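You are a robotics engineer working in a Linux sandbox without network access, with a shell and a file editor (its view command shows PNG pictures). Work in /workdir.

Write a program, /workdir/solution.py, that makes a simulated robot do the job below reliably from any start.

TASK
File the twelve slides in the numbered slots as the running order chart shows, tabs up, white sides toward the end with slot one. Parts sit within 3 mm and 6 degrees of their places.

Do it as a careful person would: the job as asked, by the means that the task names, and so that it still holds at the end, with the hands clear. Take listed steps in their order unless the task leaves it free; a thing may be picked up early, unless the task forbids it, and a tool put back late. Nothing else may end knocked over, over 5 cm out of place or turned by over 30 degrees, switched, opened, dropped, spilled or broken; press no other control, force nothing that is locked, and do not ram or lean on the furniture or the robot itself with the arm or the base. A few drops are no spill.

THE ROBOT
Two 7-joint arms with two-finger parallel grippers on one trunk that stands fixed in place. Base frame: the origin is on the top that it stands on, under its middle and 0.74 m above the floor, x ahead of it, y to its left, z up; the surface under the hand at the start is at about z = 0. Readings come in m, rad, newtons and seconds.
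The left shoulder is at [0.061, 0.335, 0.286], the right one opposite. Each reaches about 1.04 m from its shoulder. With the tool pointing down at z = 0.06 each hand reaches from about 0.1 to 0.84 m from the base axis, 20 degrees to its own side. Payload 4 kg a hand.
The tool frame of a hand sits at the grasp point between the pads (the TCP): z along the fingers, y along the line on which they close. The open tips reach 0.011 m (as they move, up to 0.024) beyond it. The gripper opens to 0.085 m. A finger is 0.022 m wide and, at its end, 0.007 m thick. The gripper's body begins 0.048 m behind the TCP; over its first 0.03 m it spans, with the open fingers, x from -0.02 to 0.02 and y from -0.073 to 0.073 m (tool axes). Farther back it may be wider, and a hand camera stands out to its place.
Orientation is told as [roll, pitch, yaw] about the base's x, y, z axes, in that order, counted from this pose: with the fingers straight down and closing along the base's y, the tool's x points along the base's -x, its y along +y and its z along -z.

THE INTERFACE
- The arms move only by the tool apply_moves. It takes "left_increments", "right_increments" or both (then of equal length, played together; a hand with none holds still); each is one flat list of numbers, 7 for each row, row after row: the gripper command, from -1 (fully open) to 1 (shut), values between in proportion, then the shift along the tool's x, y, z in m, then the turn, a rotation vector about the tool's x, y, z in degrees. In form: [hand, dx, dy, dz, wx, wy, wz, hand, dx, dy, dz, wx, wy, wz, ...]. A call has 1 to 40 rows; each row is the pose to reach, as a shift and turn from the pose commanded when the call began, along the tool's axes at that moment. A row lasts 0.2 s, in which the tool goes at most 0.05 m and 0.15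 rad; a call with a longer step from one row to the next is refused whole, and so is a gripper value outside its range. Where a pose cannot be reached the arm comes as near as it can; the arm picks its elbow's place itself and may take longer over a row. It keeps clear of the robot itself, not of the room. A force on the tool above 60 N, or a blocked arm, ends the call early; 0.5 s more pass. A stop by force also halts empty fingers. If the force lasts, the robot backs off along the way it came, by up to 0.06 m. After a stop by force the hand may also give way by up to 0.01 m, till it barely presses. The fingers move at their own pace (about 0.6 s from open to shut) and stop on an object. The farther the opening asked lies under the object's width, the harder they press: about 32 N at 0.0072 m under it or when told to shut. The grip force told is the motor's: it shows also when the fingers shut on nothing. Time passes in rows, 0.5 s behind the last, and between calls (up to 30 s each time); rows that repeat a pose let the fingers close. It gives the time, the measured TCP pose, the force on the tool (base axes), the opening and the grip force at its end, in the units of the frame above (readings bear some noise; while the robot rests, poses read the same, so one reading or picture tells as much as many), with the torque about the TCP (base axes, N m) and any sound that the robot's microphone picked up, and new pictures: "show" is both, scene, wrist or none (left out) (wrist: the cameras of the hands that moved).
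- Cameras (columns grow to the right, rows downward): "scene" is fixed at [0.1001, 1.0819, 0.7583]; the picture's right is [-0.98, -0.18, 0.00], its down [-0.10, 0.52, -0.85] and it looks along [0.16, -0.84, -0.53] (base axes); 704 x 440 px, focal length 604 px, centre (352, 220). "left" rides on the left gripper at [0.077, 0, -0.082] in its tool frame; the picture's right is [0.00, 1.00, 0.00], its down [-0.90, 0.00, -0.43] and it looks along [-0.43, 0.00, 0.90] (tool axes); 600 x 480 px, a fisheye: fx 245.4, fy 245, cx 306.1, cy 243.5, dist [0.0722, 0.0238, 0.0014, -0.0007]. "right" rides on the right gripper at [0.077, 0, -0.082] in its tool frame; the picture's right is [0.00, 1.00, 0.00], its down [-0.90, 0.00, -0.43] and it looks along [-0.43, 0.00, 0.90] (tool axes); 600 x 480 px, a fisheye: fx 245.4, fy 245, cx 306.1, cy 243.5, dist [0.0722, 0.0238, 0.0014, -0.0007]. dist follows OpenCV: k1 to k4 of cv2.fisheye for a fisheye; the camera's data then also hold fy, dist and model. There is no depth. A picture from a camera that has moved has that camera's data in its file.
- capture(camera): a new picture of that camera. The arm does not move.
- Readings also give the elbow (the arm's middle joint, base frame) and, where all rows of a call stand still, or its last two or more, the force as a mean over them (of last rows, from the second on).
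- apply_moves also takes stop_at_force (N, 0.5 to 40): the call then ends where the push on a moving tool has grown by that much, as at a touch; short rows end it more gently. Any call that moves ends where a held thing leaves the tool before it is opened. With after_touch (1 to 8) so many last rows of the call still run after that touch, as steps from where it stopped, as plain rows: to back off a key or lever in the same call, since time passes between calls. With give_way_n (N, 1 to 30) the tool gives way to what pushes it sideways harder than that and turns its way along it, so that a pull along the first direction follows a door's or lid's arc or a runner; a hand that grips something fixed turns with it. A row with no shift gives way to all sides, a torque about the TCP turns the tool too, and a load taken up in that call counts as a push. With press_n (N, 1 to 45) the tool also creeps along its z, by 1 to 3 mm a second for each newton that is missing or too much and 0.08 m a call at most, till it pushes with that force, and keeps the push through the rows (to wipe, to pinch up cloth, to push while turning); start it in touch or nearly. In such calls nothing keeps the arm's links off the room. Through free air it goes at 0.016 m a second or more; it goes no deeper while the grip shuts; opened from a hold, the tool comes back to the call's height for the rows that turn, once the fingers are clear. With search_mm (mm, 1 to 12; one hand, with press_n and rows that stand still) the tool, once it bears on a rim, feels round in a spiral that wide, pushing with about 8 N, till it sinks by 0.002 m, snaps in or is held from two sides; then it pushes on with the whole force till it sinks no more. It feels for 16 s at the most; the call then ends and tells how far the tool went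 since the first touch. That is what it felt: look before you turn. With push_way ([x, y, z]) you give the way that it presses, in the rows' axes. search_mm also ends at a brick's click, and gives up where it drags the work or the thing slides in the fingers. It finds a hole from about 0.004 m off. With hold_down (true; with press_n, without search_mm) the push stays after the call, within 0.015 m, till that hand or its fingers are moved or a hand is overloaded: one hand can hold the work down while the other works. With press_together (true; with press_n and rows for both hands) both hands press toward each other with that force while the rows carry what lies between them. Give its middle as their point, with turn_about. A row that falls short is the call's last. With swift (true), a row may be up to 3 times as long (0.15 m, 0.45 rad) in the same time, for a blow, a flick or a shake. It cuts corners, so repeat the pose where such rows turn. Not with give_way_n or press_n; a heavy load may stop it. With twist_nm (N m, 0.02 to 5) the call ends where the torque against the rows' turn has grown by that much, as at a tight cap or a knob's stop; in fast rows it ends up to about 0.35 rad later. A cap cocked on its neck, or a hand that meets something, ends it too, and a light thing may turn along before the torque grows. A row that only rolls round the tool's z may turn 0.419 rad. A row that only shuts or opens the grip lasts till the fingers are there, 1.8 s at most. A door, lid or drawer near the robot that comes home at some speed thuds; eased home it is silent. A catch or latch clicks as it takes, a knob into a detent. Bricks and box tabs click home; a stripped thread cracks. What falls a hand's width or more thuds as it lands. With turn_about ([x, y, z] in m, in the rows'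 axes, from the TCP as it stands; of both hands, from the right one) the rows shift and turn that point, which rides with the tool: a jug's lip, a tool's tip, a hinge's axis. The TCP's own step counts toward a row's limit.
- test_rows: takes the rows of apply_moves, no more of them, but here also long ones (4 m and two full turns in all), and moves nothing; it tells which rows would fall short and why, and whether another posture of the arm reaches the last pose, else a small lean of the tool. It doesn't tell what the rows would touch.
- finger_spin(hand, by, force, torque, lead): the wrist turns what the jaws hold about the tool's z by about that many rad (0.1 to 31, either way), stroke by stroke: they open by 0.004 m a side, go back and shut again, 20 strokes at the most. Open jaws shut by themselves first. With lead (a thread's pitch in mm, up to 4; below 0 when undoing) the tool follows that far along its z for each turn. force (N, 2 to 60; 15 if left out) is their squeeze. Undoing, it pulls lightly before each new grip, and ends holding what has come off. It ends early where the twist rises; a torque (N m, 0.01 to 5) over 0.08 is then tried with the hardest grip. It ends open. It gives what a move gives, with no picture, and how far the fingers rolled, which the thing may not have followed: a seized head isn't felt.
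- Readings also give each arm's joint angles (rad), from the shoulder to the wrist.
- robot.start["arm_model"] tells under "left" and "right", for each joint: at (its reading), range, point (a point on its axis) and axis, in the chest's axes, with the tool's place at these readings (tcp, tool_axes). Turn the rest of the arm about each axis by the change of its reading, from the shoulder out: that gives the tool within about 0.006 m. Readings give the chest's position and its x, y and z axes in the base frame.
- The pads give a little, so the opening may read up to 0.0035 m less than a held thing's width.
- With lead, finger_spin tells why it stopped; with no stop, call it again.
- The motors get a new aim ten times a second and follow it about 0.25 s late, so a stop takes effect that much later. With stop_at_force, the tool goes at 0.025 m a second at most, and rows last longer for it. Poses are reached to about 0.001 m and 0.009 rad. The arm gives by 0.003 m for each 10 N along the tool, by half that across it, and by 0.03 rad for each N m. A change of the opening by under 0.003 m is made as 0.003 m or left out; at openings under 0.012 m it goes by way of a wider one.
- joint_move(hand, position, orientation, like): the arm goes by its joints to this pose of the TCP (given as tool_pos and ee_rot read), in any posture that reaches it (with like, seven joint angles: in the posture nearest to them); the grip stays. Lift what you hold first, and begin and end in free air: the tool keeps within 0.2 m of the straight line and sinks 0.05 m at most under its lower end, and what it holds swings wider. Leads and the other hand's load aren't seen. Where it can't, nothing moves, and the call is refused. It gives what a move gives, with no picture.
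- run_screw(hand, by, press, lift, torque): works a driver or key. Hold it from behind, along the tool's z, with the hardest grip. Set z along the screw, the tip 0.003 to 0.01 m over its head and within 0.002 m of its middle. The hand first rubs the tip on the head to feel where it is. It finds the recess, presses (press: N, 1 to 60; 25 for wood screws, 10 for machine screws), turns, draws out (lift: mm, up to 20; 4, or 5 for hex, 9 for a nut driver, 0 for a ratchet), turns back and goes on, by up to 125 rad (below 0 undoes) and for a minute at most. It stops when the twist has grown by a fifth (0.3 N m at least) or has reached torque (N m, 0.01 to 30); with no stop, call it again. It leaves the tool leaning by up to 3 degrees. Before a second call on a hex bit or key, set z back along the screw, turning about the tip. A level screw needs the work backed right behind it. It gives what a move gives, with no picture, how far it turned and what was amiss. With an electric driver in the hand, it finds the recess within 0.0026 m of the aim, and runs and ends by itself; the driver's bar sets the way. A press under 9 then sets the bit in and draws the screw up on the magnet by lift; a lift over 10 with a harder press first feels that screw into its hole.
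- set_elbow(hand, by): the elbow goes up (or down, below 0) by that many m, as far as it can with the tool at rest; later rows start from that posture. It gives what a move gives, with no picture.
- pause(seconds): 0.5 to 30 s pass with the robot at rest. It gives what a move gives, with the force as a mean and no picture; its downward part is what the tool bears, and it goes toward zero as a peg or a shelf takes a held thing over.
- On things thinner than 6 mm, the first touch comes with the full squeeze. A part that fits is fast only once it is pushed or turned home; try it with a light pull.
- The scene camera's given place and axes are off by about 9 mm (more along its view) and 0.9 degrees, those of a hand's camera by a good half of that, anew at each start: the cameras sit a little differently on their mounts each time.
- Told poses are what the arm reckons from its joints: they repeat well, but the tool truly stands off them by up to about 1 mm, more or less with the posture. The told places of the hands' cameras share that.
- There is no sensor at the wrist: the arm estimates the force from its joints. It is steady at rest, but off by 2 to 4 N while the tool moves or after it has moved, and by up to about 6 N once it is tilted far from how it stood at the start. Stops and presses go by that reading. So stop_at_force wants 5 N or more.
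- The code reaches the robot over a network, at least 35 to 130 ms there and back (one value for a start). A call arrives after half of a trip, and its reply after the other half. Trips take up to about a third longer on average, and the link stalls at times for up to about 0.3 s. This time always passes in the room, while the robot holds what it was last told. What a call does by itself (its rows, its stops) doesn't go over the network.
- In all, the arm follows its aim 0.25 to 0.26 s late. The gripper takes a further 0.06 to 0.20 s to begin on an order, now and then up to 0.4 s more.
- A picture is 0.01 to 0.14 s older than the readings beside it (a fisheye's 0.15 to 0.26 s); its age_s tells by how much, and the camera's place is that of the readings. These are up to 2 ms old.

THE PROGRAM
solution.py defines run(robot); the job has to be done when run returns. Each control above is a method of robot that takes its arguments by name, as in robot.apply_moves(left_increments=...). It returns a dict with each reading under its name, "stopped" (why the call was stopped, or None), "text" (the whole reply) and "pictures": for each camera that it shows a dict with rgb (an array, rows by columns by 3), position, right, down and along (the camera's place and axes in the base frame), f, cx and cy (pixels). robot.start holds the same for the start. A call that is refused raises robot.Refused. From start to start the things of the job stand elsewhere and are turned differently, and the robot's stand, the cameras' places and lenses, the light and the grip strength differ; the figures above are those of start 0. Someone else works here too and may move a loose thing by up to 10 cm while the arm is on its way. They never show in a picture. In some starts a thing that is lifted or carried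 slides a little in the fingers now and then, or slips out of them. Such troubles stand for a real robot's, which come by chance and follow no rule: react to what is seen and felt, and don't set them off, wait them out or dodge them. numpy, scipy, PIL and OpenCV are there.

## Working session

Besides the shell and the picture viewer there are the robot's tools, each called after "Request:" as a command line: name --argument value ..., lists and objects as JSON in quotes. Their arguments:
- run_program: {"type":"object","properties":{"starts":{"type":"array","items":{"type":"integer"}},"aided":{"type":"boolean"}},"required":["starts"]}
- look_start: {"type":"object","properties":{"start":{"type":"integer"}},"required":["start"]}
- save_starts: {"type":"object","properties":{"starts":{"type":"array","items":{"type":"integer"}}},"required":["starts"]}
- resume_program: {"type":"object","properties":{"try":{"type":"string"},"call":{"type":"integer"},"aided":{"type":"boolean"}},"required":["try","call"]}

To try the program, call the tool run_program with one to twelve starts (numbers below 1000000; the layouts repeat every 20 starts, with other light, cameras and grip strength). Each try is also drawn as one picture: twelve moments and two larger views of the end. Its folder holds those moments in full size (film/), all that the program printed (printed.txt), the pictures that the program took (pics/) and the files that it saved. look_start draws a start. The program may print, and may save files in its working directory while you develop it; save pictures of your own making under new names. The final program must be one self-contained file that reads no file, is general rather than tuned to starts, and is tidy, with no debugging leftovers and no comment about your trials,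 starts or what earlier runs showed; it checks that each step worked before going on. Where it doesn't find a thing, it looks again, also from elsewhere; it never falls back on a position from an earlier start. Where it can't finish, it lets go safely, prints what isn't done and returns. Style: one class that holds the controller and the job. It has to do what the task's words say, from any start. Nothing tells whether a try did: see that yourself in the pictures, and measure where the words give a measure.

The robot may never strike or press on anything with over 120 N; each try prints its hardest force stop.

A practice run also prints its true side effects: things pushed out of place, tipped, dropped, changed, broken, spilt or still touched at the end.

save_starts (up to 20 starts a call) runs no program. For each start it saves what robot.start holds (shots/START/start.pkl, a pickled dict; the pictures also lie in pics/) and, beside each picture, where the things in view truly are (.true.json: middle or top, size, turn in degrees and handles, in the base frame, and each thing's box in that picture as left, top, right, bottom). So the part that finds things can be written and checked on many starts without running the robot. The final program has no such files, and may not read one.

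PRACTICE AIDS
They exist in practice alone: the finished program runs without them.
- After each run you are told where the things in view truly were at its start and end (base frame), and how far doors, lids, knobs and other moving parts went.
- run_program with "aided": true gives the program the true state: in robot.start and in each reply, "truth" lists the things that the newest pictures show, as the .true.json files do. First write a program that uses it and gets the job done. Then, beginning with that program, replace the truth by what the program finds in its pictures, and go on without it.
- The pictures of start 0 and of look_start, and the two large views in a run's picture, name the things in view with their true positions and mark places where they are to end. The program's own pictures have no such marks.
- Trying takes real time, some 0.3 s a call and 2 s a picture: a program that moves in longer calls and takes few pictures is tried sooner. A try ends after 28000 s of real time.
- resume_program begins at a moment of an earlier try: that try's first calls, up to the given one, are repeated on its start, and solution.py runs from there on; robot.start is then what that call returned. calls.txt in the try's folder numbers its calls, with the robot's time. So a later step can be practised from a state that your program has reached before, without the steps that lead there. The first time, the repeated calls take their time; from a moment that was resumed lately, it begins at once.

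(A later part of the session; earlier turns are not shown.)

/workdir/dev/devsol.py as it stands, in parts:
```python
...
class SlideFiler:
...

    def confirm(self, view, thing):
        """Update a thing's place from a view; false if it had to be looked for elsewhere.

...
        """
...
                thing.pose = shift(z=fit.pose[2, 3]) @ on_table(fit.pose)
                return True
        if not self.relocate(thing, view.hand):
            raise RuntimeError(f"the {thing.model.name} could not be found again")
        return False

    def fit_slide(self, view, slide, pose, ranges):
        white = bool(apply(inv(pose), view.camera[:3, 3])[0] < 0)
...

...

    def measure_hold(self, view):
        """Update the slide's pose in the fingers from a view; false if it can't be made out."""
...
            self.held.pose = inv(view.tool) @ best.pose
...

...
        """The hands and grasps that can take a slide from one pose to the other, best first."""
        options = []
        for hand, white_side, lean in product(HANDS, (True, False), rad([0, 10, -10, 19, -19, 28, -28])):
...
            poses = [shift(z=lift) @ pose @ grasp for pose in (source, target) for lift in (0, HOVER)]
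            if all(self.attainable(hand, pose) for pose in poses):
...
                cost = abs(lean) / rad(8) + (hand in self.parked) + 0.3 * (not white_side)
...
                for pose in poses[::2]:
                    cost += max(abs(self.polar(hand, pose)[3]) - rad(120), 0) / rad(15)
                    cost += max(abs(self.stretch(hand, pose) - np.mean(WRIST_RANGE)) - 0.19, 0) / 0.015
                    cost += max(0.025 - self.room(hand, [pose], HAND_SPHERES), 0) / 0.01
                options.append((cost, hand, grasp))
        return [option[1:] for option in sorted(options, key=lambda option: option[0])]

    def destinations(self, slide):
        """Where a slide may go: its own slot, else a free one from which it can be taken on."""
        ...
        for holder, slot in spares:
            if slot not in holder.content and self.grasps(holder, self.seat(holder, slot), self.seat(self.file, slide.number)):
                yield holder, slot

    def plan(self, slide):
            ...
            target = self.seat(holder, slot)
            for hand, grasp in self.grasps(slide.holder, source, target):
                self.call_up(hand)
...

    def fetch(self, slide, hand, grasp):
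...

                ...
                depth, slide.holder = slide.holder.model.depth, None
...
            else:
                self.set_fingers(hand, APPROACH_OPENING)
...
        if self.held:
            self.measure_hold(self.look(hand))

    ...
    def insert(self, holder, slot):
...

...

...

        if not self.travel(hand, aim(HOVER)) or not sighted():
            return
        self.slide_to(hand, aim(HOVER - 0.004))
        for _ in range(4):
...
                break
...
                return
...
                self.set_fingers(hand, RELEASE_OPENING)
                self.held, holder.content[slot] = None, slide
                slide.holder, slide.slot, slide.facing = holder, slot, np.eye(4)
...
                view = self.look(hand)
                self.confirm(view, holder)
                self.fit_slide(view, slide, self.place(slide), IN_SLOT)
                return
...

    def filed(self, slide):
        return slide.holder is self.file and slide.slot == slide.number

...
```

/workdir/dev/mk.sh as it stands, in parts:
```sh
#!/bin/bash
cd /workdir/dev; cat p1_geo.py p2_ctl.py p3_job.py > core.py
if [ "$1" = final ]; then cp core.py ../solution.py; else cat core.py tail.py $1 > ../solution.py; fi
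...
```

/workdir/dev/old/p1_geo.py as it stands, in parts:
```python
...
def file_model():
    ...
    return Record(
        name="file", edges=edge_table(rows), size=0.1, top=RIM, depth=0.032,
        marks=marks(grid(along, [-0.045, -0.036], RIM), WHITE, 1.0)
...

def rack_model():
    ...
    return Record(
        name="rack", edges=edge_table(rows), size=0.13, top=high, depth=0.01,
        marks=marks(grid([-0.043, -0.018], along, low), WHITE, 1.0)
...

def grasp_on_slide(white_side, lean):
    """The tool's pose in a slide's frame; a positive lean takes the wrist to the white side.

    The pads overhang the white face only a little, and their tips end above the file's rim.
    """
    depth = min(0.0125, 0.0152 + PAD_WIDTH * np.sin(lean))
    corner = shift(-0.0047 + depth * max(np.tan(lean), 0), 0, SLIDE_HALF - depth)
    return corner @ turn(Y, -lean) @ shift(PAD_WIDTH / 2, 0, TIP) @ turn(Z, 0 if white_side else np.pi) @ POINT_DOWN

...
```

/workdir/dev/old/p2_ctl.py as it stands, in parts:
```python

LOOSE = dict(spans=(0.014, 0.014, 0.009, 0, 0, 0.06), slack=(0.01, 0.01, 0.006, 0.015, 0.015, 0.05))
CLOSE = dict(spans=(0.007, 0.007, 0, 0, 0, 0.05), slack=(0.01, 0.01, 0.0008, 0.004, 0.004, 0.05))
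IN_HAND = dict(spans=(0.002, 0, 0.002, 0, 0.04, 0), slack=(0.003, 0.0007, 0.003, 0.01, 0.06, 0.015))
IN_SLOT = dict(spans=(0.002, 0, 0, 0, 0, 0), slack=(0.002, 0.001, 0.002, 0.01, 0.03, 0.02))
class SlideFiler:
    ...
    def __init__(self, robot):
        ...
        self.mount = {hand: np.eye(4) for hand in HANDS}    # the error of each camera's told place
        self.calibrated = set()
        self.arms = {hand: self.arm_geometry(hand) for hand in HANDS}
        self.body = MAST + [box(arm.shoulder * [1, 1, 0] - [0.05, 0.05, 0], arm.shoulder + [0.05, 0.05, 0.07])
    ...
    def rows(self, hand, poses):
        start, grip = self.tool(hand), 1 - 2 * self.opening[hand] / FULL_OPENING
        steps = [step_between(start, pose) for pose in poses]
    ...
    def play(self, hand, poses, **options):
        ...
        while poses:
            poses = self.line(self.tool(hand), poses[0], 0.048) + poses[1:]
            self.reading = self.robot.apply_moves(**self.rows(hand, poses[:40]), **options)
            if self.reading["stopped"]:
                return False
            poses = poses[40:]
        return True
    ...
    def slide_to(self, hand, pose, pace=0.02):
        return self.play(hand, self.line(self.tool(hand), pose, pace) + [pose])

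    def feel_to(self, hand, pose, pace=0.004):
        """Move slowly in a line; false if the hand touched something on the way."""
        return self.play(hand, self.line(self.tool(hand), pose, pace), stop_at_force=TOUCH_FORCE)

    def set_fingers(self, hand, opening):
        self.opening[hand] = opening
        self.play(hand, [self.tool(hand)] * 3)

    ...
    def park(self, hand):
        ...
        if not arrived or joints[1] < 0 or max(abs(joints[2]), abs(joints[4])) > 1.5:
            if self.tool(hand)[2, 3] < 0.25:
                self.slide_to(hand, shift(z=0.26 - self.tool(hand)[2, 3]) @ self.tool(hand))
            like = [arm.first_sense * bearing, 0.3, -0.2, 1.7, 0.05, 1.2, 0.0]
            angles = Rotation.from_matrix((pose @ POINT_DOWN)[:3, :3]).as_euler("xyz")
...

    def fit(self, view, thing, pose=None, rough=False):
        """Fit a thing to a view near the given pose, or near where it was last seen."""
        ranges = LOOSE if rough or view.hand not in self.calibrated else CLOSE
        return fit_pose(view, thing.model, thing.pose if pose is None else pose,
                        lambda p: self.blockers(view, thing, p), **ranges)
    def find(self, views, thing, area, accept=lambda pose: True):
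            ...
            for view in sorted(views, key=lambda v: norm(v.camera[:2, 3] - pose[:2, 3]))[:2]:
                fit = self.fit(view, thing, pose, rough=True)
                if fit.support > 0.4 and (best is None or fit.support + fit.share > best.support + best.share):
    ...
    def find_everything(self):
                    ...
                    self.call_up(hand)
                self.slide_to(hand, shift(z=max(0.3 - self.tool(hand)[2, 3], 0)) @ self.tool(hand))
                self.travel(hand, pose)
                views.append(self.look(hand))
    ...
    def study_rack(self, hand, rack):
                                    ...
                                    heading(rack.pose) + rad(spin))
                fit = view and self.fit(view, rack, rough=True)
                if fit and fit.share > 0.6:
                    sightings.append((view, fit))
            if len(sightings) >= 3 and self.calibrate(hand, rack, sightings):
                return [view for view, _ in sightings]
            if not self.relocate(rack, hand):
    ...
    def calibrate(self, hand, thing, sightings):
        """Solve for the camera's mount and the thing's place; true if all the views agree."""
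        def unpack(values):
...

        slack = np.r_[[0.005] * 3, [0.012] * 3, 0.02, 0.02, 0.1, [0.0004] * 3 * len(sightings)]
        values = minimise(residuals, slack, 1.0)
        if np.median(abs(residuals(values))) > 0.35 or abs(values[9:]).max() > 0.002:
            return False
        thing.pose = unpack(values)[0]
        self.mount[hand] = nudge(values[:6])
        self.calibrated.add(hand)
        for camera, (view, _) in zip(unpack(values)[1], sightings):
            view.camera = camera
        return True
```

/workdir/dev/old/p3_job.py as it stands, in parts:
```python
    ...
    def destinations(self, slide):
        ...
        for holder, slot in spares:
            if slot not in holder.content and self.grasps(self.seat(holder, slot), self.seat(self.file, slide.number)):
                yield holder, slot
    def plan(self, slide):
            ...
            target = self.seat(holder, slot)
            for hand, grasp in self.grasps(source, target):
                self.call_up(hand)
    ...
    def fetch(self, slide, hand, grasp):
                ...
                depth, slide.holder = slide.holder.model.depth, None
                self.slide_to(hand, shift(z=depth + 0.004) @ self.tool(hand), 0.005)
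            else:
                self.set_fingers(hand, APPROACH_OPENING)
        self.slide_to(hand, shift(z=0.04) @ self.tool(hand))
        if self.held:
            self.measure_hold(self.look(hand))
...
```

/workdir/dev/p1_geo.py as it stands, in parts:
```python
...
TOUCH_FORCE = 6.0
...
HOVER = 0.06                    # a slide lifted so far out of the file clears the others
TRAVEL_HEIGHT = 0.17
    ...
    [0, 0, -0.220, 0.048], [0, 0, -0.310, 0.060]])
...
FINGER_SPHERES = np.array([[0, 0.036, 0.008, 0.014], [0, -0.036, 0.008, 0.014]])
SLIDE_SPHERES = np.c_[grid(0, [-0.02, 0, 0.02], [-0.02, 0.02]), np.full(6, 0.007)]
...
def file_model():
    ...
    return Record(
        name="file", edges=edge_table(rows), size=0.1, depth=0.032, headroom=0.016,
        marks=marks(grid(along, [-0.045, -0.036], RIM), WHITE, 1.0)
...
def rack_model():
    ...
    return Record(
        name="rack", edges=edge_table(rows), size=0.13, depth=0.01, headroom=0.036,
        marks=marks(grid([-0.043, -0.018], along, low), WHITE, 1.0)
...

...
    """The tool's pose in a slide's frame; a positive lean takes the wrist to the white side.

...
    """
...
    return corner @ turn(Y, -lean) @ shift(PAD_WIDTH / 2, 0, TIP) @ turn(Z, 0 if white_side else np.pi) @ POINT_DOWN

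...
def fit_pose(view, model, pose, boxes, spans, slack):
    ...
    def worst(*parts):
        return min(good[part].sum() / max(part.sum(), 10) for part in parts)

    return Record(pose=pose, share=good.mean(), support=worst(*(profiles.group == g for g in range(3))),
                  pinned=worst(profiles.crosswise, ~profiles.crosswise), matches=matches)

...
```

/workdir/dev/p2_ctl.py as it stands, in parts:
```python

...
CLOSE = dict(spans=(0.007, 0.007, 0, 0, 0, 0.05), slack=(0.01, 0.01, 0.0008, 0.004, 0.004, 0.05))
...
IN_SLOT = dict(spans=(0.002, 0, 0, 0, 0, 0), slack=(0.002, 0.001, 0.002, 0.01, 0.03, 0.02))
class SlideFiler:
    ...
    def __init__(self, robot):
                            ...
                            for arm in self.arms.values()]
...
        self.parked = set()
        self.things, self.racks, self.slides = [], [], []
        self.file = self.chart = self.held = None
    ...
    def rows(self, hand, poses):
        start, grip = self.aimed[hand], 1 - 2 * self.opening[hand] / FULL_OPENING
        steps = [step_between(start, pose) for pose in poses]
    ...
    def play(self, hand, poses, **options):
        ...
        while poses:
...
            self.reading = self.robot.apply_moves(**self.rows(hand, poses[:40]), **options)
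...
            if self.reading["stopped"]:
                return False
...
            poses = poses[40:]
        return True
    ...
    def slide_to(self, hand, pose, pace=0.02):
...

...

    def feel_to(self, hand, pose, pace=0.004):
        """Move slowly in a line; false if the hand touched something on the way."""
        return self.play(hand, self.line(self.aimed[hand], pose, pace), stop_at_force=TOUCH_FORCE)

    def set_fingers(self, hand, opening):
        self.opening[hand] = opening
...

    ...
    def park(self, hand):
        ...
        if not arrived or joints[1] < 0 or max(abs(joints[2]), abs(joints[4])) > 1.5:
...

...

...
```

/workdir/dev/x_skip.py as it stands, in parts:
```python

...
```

View /tmp/m.png

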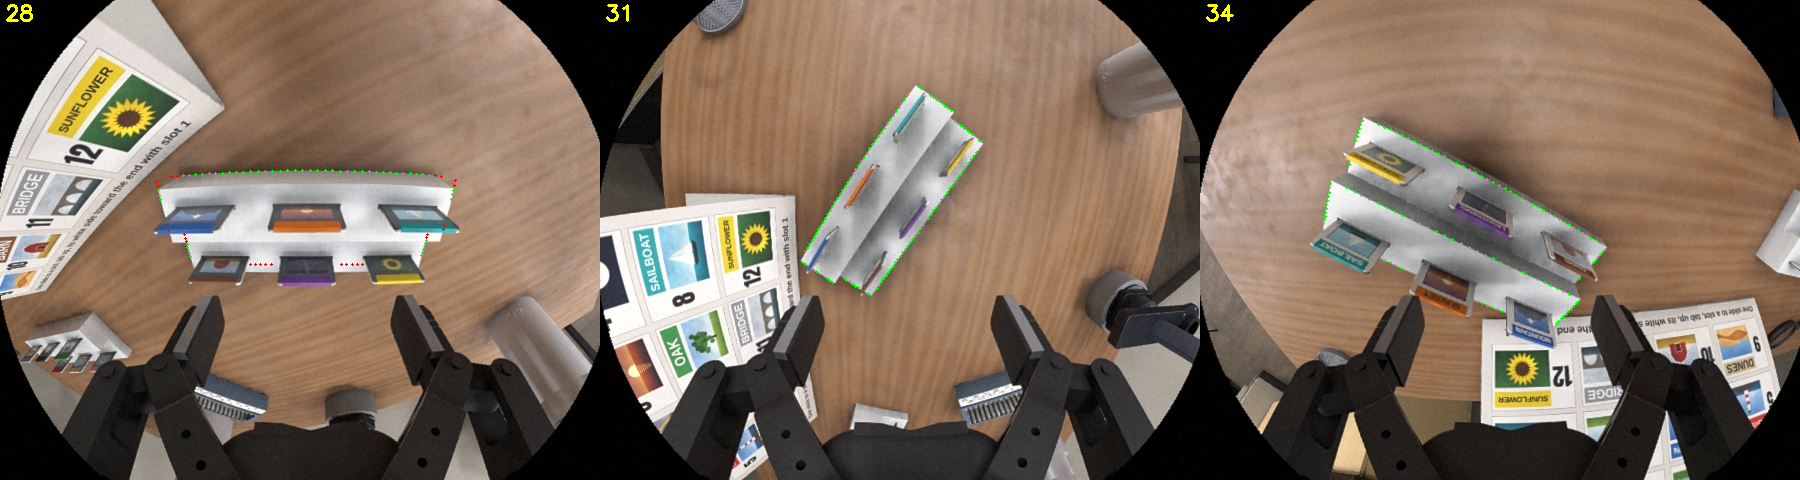

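```bash
cd /workdir/dev; mkdir -p old; cp p1_geo.py p2_ctl.py p3_job.py tail.py old/; python3 - <<'E'
def sub(f,*pairs):
    s=open(f).read()
    for a,b in pairs:
        assert s.count(a)==1,(f,a,s.count(a)); s=s.replace(a,b)
    open(f,'w').write(s)
sub('p1_geo.py',
('''def grasp_on_slide(white_side, lean):
    """The tool's pose in a slide's frame; a positive lean takes the wrist to the white side.

    The pads overhang the white face only a little, and their tips end above the file's rim.
    """
    depth = min(0.0125, 0.0152 + PAD_WIDTH * np.sin(lean))
    corner = shift(-0.0047 + depth * max(np.tan(lean), 0), 0, SLIDE_HALF - depth)
''','''def grasp_on_slide(white_side, lean, reach):
    """The tool's pose in a slide's frame; a positive lean takes the wrist to the white side.

    The fingertips end `reach` under the slide's top. The pads overhang the white face only
    a little, to spare the slide filed before it.
    """
    depth = reach + PAD_WIDTH * min(np.sin(lean), 0)
    corner = shift(-0.0047 + FILE.headroom * max(np.tan(lean), 0), 0, SLIDE_HALF - depth)
'''),
("size=0.1, top=RIM, depth=0.032,","size=0.1, depth=0.032, headroom=0.016,"),
("size=0.13, top=high, depth=0.01,","size=0.13, depth=0.01, headroom=0.036,"),
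("HOVER = 0.06 ","GRIP_REACH = 0.0195             # how far down a slide's edges the fingertips go\nHOVER = 0.06 "),
("FINGER_SPHERES = ","FINGERTIPS = grid([-PAD_WIDTH / 2, PAD_WIDTH / 2], [-0.025, 0.025], TIP)\nFINGER_SPHERES = "),
('''        return min(good[part].sum() / max(part.sum(), 10) for part in parts)

    return Record(pose=pose, share=good.mean(), support=worst(*(profiles.group == g for g in range(3))),
                  pinned=worst(profiles.crosswise, ~profiles.crosswise), matches=matches)''',
'''        return min(good[part].sum() / max(part.sum(), 10) for part in parts)

    return Record(pose=pose, share=good.mean(), support=worst(*(profiles.group == g for g in range(3))),
                  pinned=worst(profiles.crosswise, ~profiles.crosswise), matches=matches)'''))
sub('p2_ctl.py',
("LOOSE = dict(spans=(0.014, 0.014, 0.009, 0, 0, 0.06), slack=(0.01, 0.01, 0.006, 0.015, 0.015, 0.05))",
 "LOOSE = dict(spans=(0.014, 0.014, 0.013, 0, 0, 0.06), slack=(0.01, 0.01, 0.008, 0.015, 0.015, 0.05))"),
("IN_HAND = dict(spans=(0.002, 0, 0.002, 0, 0.04, 0), slack=(0.003, 0.0007, 0.003, 0.01, 0.06, 0.015))",
 "STILL = dict(spans=(0.0015, 0.0015, 0, 0, 0, 0.01), slack=(0.001, 0.001, 0.0008, 0.004, 0.004, 0.01))\nIN_HAND = dict(spans=(0.001, 0, 0.002, 0, 0, 0), slack=(0.001, 0.0007, 0.003, 0.01, 0.015, 0.015))"),
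('''        self.parked = set()
''','''        self.aimed = {hand: self.tool(hand) for hand in HANDS}      # the tool's pose less the servo's scatter
        self.parked = set()
'''),
("start, grip = self.tool(hand), 1 - 2","start, grip = self.aimed[hand], 1 - 2"),
('''            poses = self.line(self.tool(hand), poses[0], 0.048) + poses[1:]
            self.reading = self.robot.apply_moves(**self.rows(hand, poses[:40]), **options)
            if self.reading["stopped"]:
                return False
''','''            poses = self.line(self.aimed[hand], poses[0], 0.048) + poses[1:]
            self.reading = self.robot.apply_moves(**self.rows(hand, poses[:40]), **options)
            self.aimed[hand], last = self.tool(hand), poses[:40][-1]
            if self.reading["stopped"]:
                return False
            if self.at(hand, last, 0.002, 0.015):
                self.aimed[hand] = last @ nudge(0.25 * step_between(last, self.tool(hand)))
'''),
('''        return self.play(hand, self.line(self.tool(hand), pose, pace) + [pose])
''','''        return self.play(hand, self.line(self.aimed[hand], pose, pace) + [pose])

    def lift(self, hand, height, pace=0.02):
        return height <= 0 or self.slide_to(hand, shift(z=height) @ self.aimed[hand], pace)
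'''),
("return self.play(hand, self.line(self.tool(hand), pose, pace), stop_at_force","return self.play(hand, self.line(self.aimed[hand], pose, pace), stop_at_force"),
("self.play(hand, [self.tool(hand)] * 3)","self.play(hand, [self.aimed[hand]] * 3)"),
('''            if self.tool(hand)[2, 3] < 0.25:
                self.slide_to(hand, shift(z=0.26 - self.tool(hand)[2, 3]) @ self.tool(hand))
''','''            self.lift(hand, 0.25 - self.tool(hand)[2, 3])
'''),
('''                                                     orientation=angles.tolist(), like=like)
''','''                                                     orientation=angles.tolist(), like=like)
                self.aimed[hand] = self.tool(hand)
'''),
('''    def fit(self, view, thing, pose=None, rough=False):
        """Fit a thing to a view near the given pose, or near where it was last seen."""
        ranges = LOOSE if rough or view.hand not in self.calibrated else CLOSE
''','''    def fit(self, view, thing, ranges, pose=None):
        """Fit a thing to a view near the given pose, or near where it was last seen."""
'''),
("fit = self.fit(view, thing, pose, rough=True)","fit = self.fit(view, thing, LOOSE, pose)"),
("                self.slide_to(hand, shift(z=max(0.3 - self.tool(hand)[2, 3], 0)) @ self.tool(hand))\n","                self.lift(hand, 0.3 - self.tool(hand)[2, 3])\n"),
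('''                fit = view and self.fit(view, rack, rough=True)
                if fit and fit.share > 0.6:
                    sightings.append((view, fit))
            if len(sightings) >= 3 and self.calibrate(hand, rack, sightings):
''','''                fit = view and self.fit(view, rack, LOOSE)
                if fit and fit.share > 0.75:
                    sightings.append((view, fit))
            if self.calibrate(hand, rack, sightings):
'''),
('''        """Solve for the camera's mount and the thing's place; true if all the views agree."""''',
 '''        """Solve for the camera's mount and the thing's place, dropping the sightings that disagree."""'''),
('''        slack = np.r_[[0.005] * 3, [0.012] * 3, 0.02, 0.02, 0.1, [0.0004] * 3 * len(sightings)]
        values = minimise(residuals, slack, 1.0)
        if np.median(abs(residuals(values))) > 0.35 or abs(values[9:]).max() > 0.002:
            return False
        thing.pose = unpack(values)[0]
        self.mount[hand] = nudge(values[:6])
        self.calibrated.add(hand)
        for camera, (view, _) in zip(unpack(values)[1], sightings):
            view.camera = camera
        return True
''','''        while len(sightings) >= 3:
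            slack = np.r_[0.005, 0.005, 0.008, [0.012] * 3, 0.02, 0.02, 0.1, [0.0004] * 3 * len(sightings)]
            values = minimise(residuals, slack, 1.0)
            sways = abs(values[9:]).reshape(-1, 3).max(1)
            if np.median(abs(residuals(values))) < 0.35 and sways.max() < 0.002:
                thing.pose, cameras = unpack(values)
                self.mount[hand] = nudge(values[:6])
                for camera, (view, _) in zip(cameras, sightings):
                    view.camera = camera
                return True
            del sightings[sways.argmax()]
        return False
'''),
("        self.calibrated = set()\n",""))
s=open('p3_job.py').read()
a=s.index("    def confirm("); b=s.index("    def fit_slide(")
s=s[:a]+'''    def confirm(self, view, thing):
        """Update a thing's place from a view; false if it had to be looked for elsewhere.

        A few edges do to show that the thing is still there, but it takes many to move it.
        """
        for ranges in (STILL, CLOSE, LOOSE):
            fit = self.fit(view, thing, ranges)
            moved = norm(fit.pose[:2, 3] - thing.pose[:2, 3])
            if fit.share > 0.85 and (moved < 0.002 or fit.pinned > 0.75 and len(fit.matches.points) > 50):
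                thing.pose = shift(z=fit.pose[2, 3]) @ on_table(fit.pose)
                return True
        if not self.relocate(thing, view.hand):
            raise RuntimeError(f"the {thing.model.name} could not be found again")
        return False

'''+s[b:]
a=s.index("    def measure_hold("); b=s.index("    def destinations(")
s=s[:a]+'''    def measure_hold(self, view):
        """Update the slide's pose in the fingers from a view; false if it can't be made out."""
        fits = [self.fit_slide(view, self.held.slide, shift(z=-slip) @ view.tool @ self.held.pose, IN_HAND)
                for slip in (0, 0.003, 0.006, 0.009, 0.012)]
        best = max(fits, key=lambda fit: fit.share + 0.04 * (fit is fits[0]))
        if best.share > 0.55:
            self.held.pose = inv(view.tool) @ best.pose
        return best.share > 0.55

    def grasps(self, holder, source, target):
        """The hands and grasps that can take a slide from one pose to the other, best first."""
        options = []
        for hand, white_side, lean in product(HANDS, (True, False), rad([0, 10, -10, 19, -19, 28, -28])):
            grasp = grasp_on_slide(white_side, lean, min(GRIP_REACH, holder.model.headroom))
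            poses = [shift(z=lift) @ pose @ grasp for pose in (source, target) for lift in (0, HOVER)]
            if all(self.attainable(hand, pose) for pose in poses):
                eye = apply(grasp, self.arms[hand].camera[:3, 3])
                cost = abs(lean) / rad(8) + (hand in self.parked) + 0.3 * (not white_side)
                cost += max(0.35 - abs(eye[0]) / norm(eye), 0) / 0.07
                for pose in poses[::2]:
                    cost += max(abs(self.polar(hand, pose)[3]) - rad(120), 0) / rad(15)
                    cost += max(abs(self.stretch(hand, pose) - np.mean(WRIST_RANGE)) - 0.19, 0) / 0.015
                    cost += max(0.025 - self.room(hand, [pose], HAND_SPHERES), 0) / 0.01
                options.append((cost, hand, grasp))
        return [option[1:] for option in sorted(options, key=lambda option: option[0])]

'''+s[b:]
s=s.replace("self.grasps(self.seat(holder, slot), self.seat(self.file, slide.number))","self.grasps(holder, self.seat(holder, slot), self.seat(self.file, slide.number))")
s=s.replace("self.grasps(source, target)","self.grasps(slide.holder, source, target)")
s=s.replace("self.slide_to(hand, shift(z=depth + 0.004) @ self.tool(hand), 0.005)","self.lift(hand, depth + 0.004, 0.005)")
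s=s.replace("        self.slide_to(hand, shift(z=0.04) @ self.tool(hand))\n","        self.lift(hand, 0.04)\n")
a=s.index("        if not self.travel(hand, aim(HOVER)) or not sighted():"); b=s.index("    def filed(")
s=s[:a]+'''        if not self.travel(hand, aim(HOVER)) or not sighted():
            return
        self.slide_to(hand, aim(HOVER - 0.004))
        for _ in range(4):
            if not (self.feel_to(hand, aim(depth + 0.007)) and sighted()):
                break
            reach = SLIDE_HALF - apply(inv(self.held.pose), FINGERTIPS)[:, 2].min()
            lowest = max(0.0015, reach - holder.model.headroom)
            if self.feel_to(hand, aim(depth + 0.003)):
                self.feel_to(hand, aim(lowest), 0.003)
            if not self.gripping(hand):
                return
            if self.tool(hand)[2, 3] < aim(depth / 2)[2, 3]:
                self.set_fingers(hand, RELEASE_OPENING)
                self.held, holder.content[slot] = None, slide
                slide.holder, slide.slot, slide.facing = holder, slot, np.eye(4)
                self.lift(hand, 0.022, 0.005)
                self.lift(hand, HOVER - 0.022)
                view = self.look(hand)
                self.confirm(view, holder)
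                self.fit_slide(view, slide, self.place(slide), IN_SLOT)
                return
            self.lift(hand, 0.009, 0.005)
        self.lift(hand, 0.025, 0.005)

'''+s[b:]
open('p3_job.py','w').write(s)
E
./mk.sh x_skip.py; grep -n "calibrated\|rough" p*.py
cat > hm.py <<'E'
# offline test of measure_hold on logged views against truth
import sys,re,pickle,io,contextlib,importlib.util,numpy as np
from replay import *
import devsol as N
N._VERB=False
ORDER='lightning rainbow sunset moon lighthouse mountain oak sailboat dunes barn bridge sunflower'.split()
def collect(d):
    import os
    c=f'/tmp/hm_{d}.pkl'
    if os.path.exists(c): return pickle.load(open(c,'rb'))
    sp=importlib.util.spec_from_file_location('m',f'/workdir/runs/{d}/solution.py'); S=importlib.util.module_from_spec(sp); sys.dont_write_bytecode=True; sp.loader.exec_module(S)
    r=Replay(d); out=[]
    class J(S._Dev):
        def measure_hold(s,view):
            if not hasattr(s.held,'p0'): s.held.p0=s.held.pose
            t=[t for t in r.all[view.no][2].get('truth',[]) if t['name']==ORDER[s.held.slide.number]+' slide']
            v=S.Record(**{k:x for k,x in vars(view).items() if k not in('image','fits')}); v.png=r.all[view.no][2]['pictures'][view.hand]['rgb']
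            if t: out.append((v,s.held.p0,s.blockers(view,without=s.held.slide),t[0],s.held.slide.number,id(s.held.p0)))
            return super().measure_hold(view)
    with contextlib.redirect_stdout(io.StringIO()):
        try: J(r).run()
        except (Diverged,Exception) as e: pass
    pickle.dump(out,open(c,'wb')); return out
if __name__=='__main__':
  E=[]
  for d in sys.argv[1:]:
    j=N.SlideFiler.__new__(N.SlideFiler); last=None
    for v,p0,boxes,t,k,key in collect(d):
        v.image=cv2.GaussianBlur(np.asarray(cv2.imdecode(v.png,1),np.float32),(0,0),0.6)
        if key!=last: j.held=N.Record(slide=None,pose=p0); last=key
        j.blockers=lambda view,without=None: boxes
        sh=[]; f0=j.fit_slide
        def fs(*a): f=N.SlideFiler.fit_slide(j,*a); sh.append(f.share); return f
        j.fit_slide=fs; ok=j.measure_hold(v)
        e=N.apply(N.inv(v.tool@j.held.pose),t['centre'])*1000; a=np.degrees(N.step_between(p0,j.held.pose)[3:]); E.append(np.r_[e,a,max(sh)])
        if not ok or abs(e[0])>1.6 or abs(e[2])>2.2 or abs(a).max()>2: print(d,v.no,'s',k+1,ok,e.round(1),a.round(1),np.round(sh,2),'lean',round(np.degrees(np.arcsin(p0[2,0]))))
  E=np.array(E); print(len(E),'mean',E.mean(0).round(2),'sd',E.std(0).round(2),'min share',np.sort(E[:,6])[:8].round(2))
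E
python3 hm.py 011_start6 011_start8 010_start4 011_start12 2>&1 | tail -40
```

```text
p2_ctl.py:52:        """Go through the poses, one to a row; false if the move was stopped."""
p2_ctl.py:167:        """Take the hand through free air to the pose; true if it got there."""
p2_ctl.py:354:        raise RuntimeError(f"the {hand} camera could not be calibrated")
011_start6 446 s 12 True [-1.3  0.1 -1.2] [-0.4 -2.9  0.4] [0.75 0.55 0.55 0.4  0.36] lean -10
011_start6 449 s 12 True [-0.2 -0.2 -0.2] [-0.1 -3.6  0.1] [0.74 0.74 0.52 0.47 0.45] lean -10
011_start6 457 s 12 True [-0.4  0.4 -0.1] [-0.  -4.3  0.4] [0.75 0.76 0.52 0.46 0.45] lean -10
011_start6 460 s 12 True [ 0.  -0.3 -0.2] [-0.1 -4.6  0.5] [0.79 0.8  0.42 0.5  0.5 ] lean -10
011_start6 468 s 12 True [-1.1  0.  -0.6] [ 0.1 -4.7  0.6] [0.77 0.77 0.37 0.44 0.42] lean -10
011_start6 471 s 12 True [-0.7  1.   0. ] [ 0.1 -4.8  0.5] [0.88 0.88 0.52 0.48 0.48] lean -10
011_start8 211 s 7 True [-1.6  0.1 -0.6] [-0.4 -0.1 -0.6] [0.92 0.91 0.58 0.6  0.62] lean 0
011_start8 323 s 11 True [-0.7  1.4 -0.2] [-0.1 -2.2  0.1] [0.94 0.94 0.94 0.94 0.94] lean 19
011_start8 342 s 11 True [-1.2  1.1 -0.6] [-0.2 -2.2  0.2] [0.9  0.89 0.9  0.9  0.9 ] lean 19
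011_start8 345 s 11 True [-1.   1.3 -0.5] [-0.1 -2.4  0.2] [0.94 0.94 0.94 0.93 0.93] lean 19
011_start8 356 s 11 True [-1.   0.8 -0. ] [-0.1 -2.   0.1] [0.93 0.93 0.94 0.93 0.93] lean 19
011_start8 364 s 11 True [-0.9  0.6  0.1] [-0.2 -2.1  0.1] [0.9 0.9 0.9 0.9 0.9] lean 19
011_start8 367 s 11 True [-0.9  1.  -1. ] [-0.2 -2.2  0.2] [0.91 0.91 0.91 0.9  0.8 ] lean 19
011_start8 375 s 11 True [-1.1  1.5  0.3] [-0.1 -2.   0.1] [0.94 0.94 0.94 0.94 0.94] lean 19
011_start8 378 s 11 True [-0.6  1.4 -0.1] [ 0.1 -2.   0. ] [0.93 0.93 0.94 0.94 0.95] lean 19
011_start8 389 s 11 True [-0.3  1.4 -0.2] [-0.2 -2.   0.1] [0.94 0.94 0.94 0.94 0.94] lean 19
170 mean [-0.38  0.25 -0.18  0.05 -0.26 -0.04  0.91] sd [0.56 0.63 0.46 0.23 1.02 0.23 0.07] min share [0.63 0.72 0.72 0.74 0.74 0.74 0.75 0.75]
```

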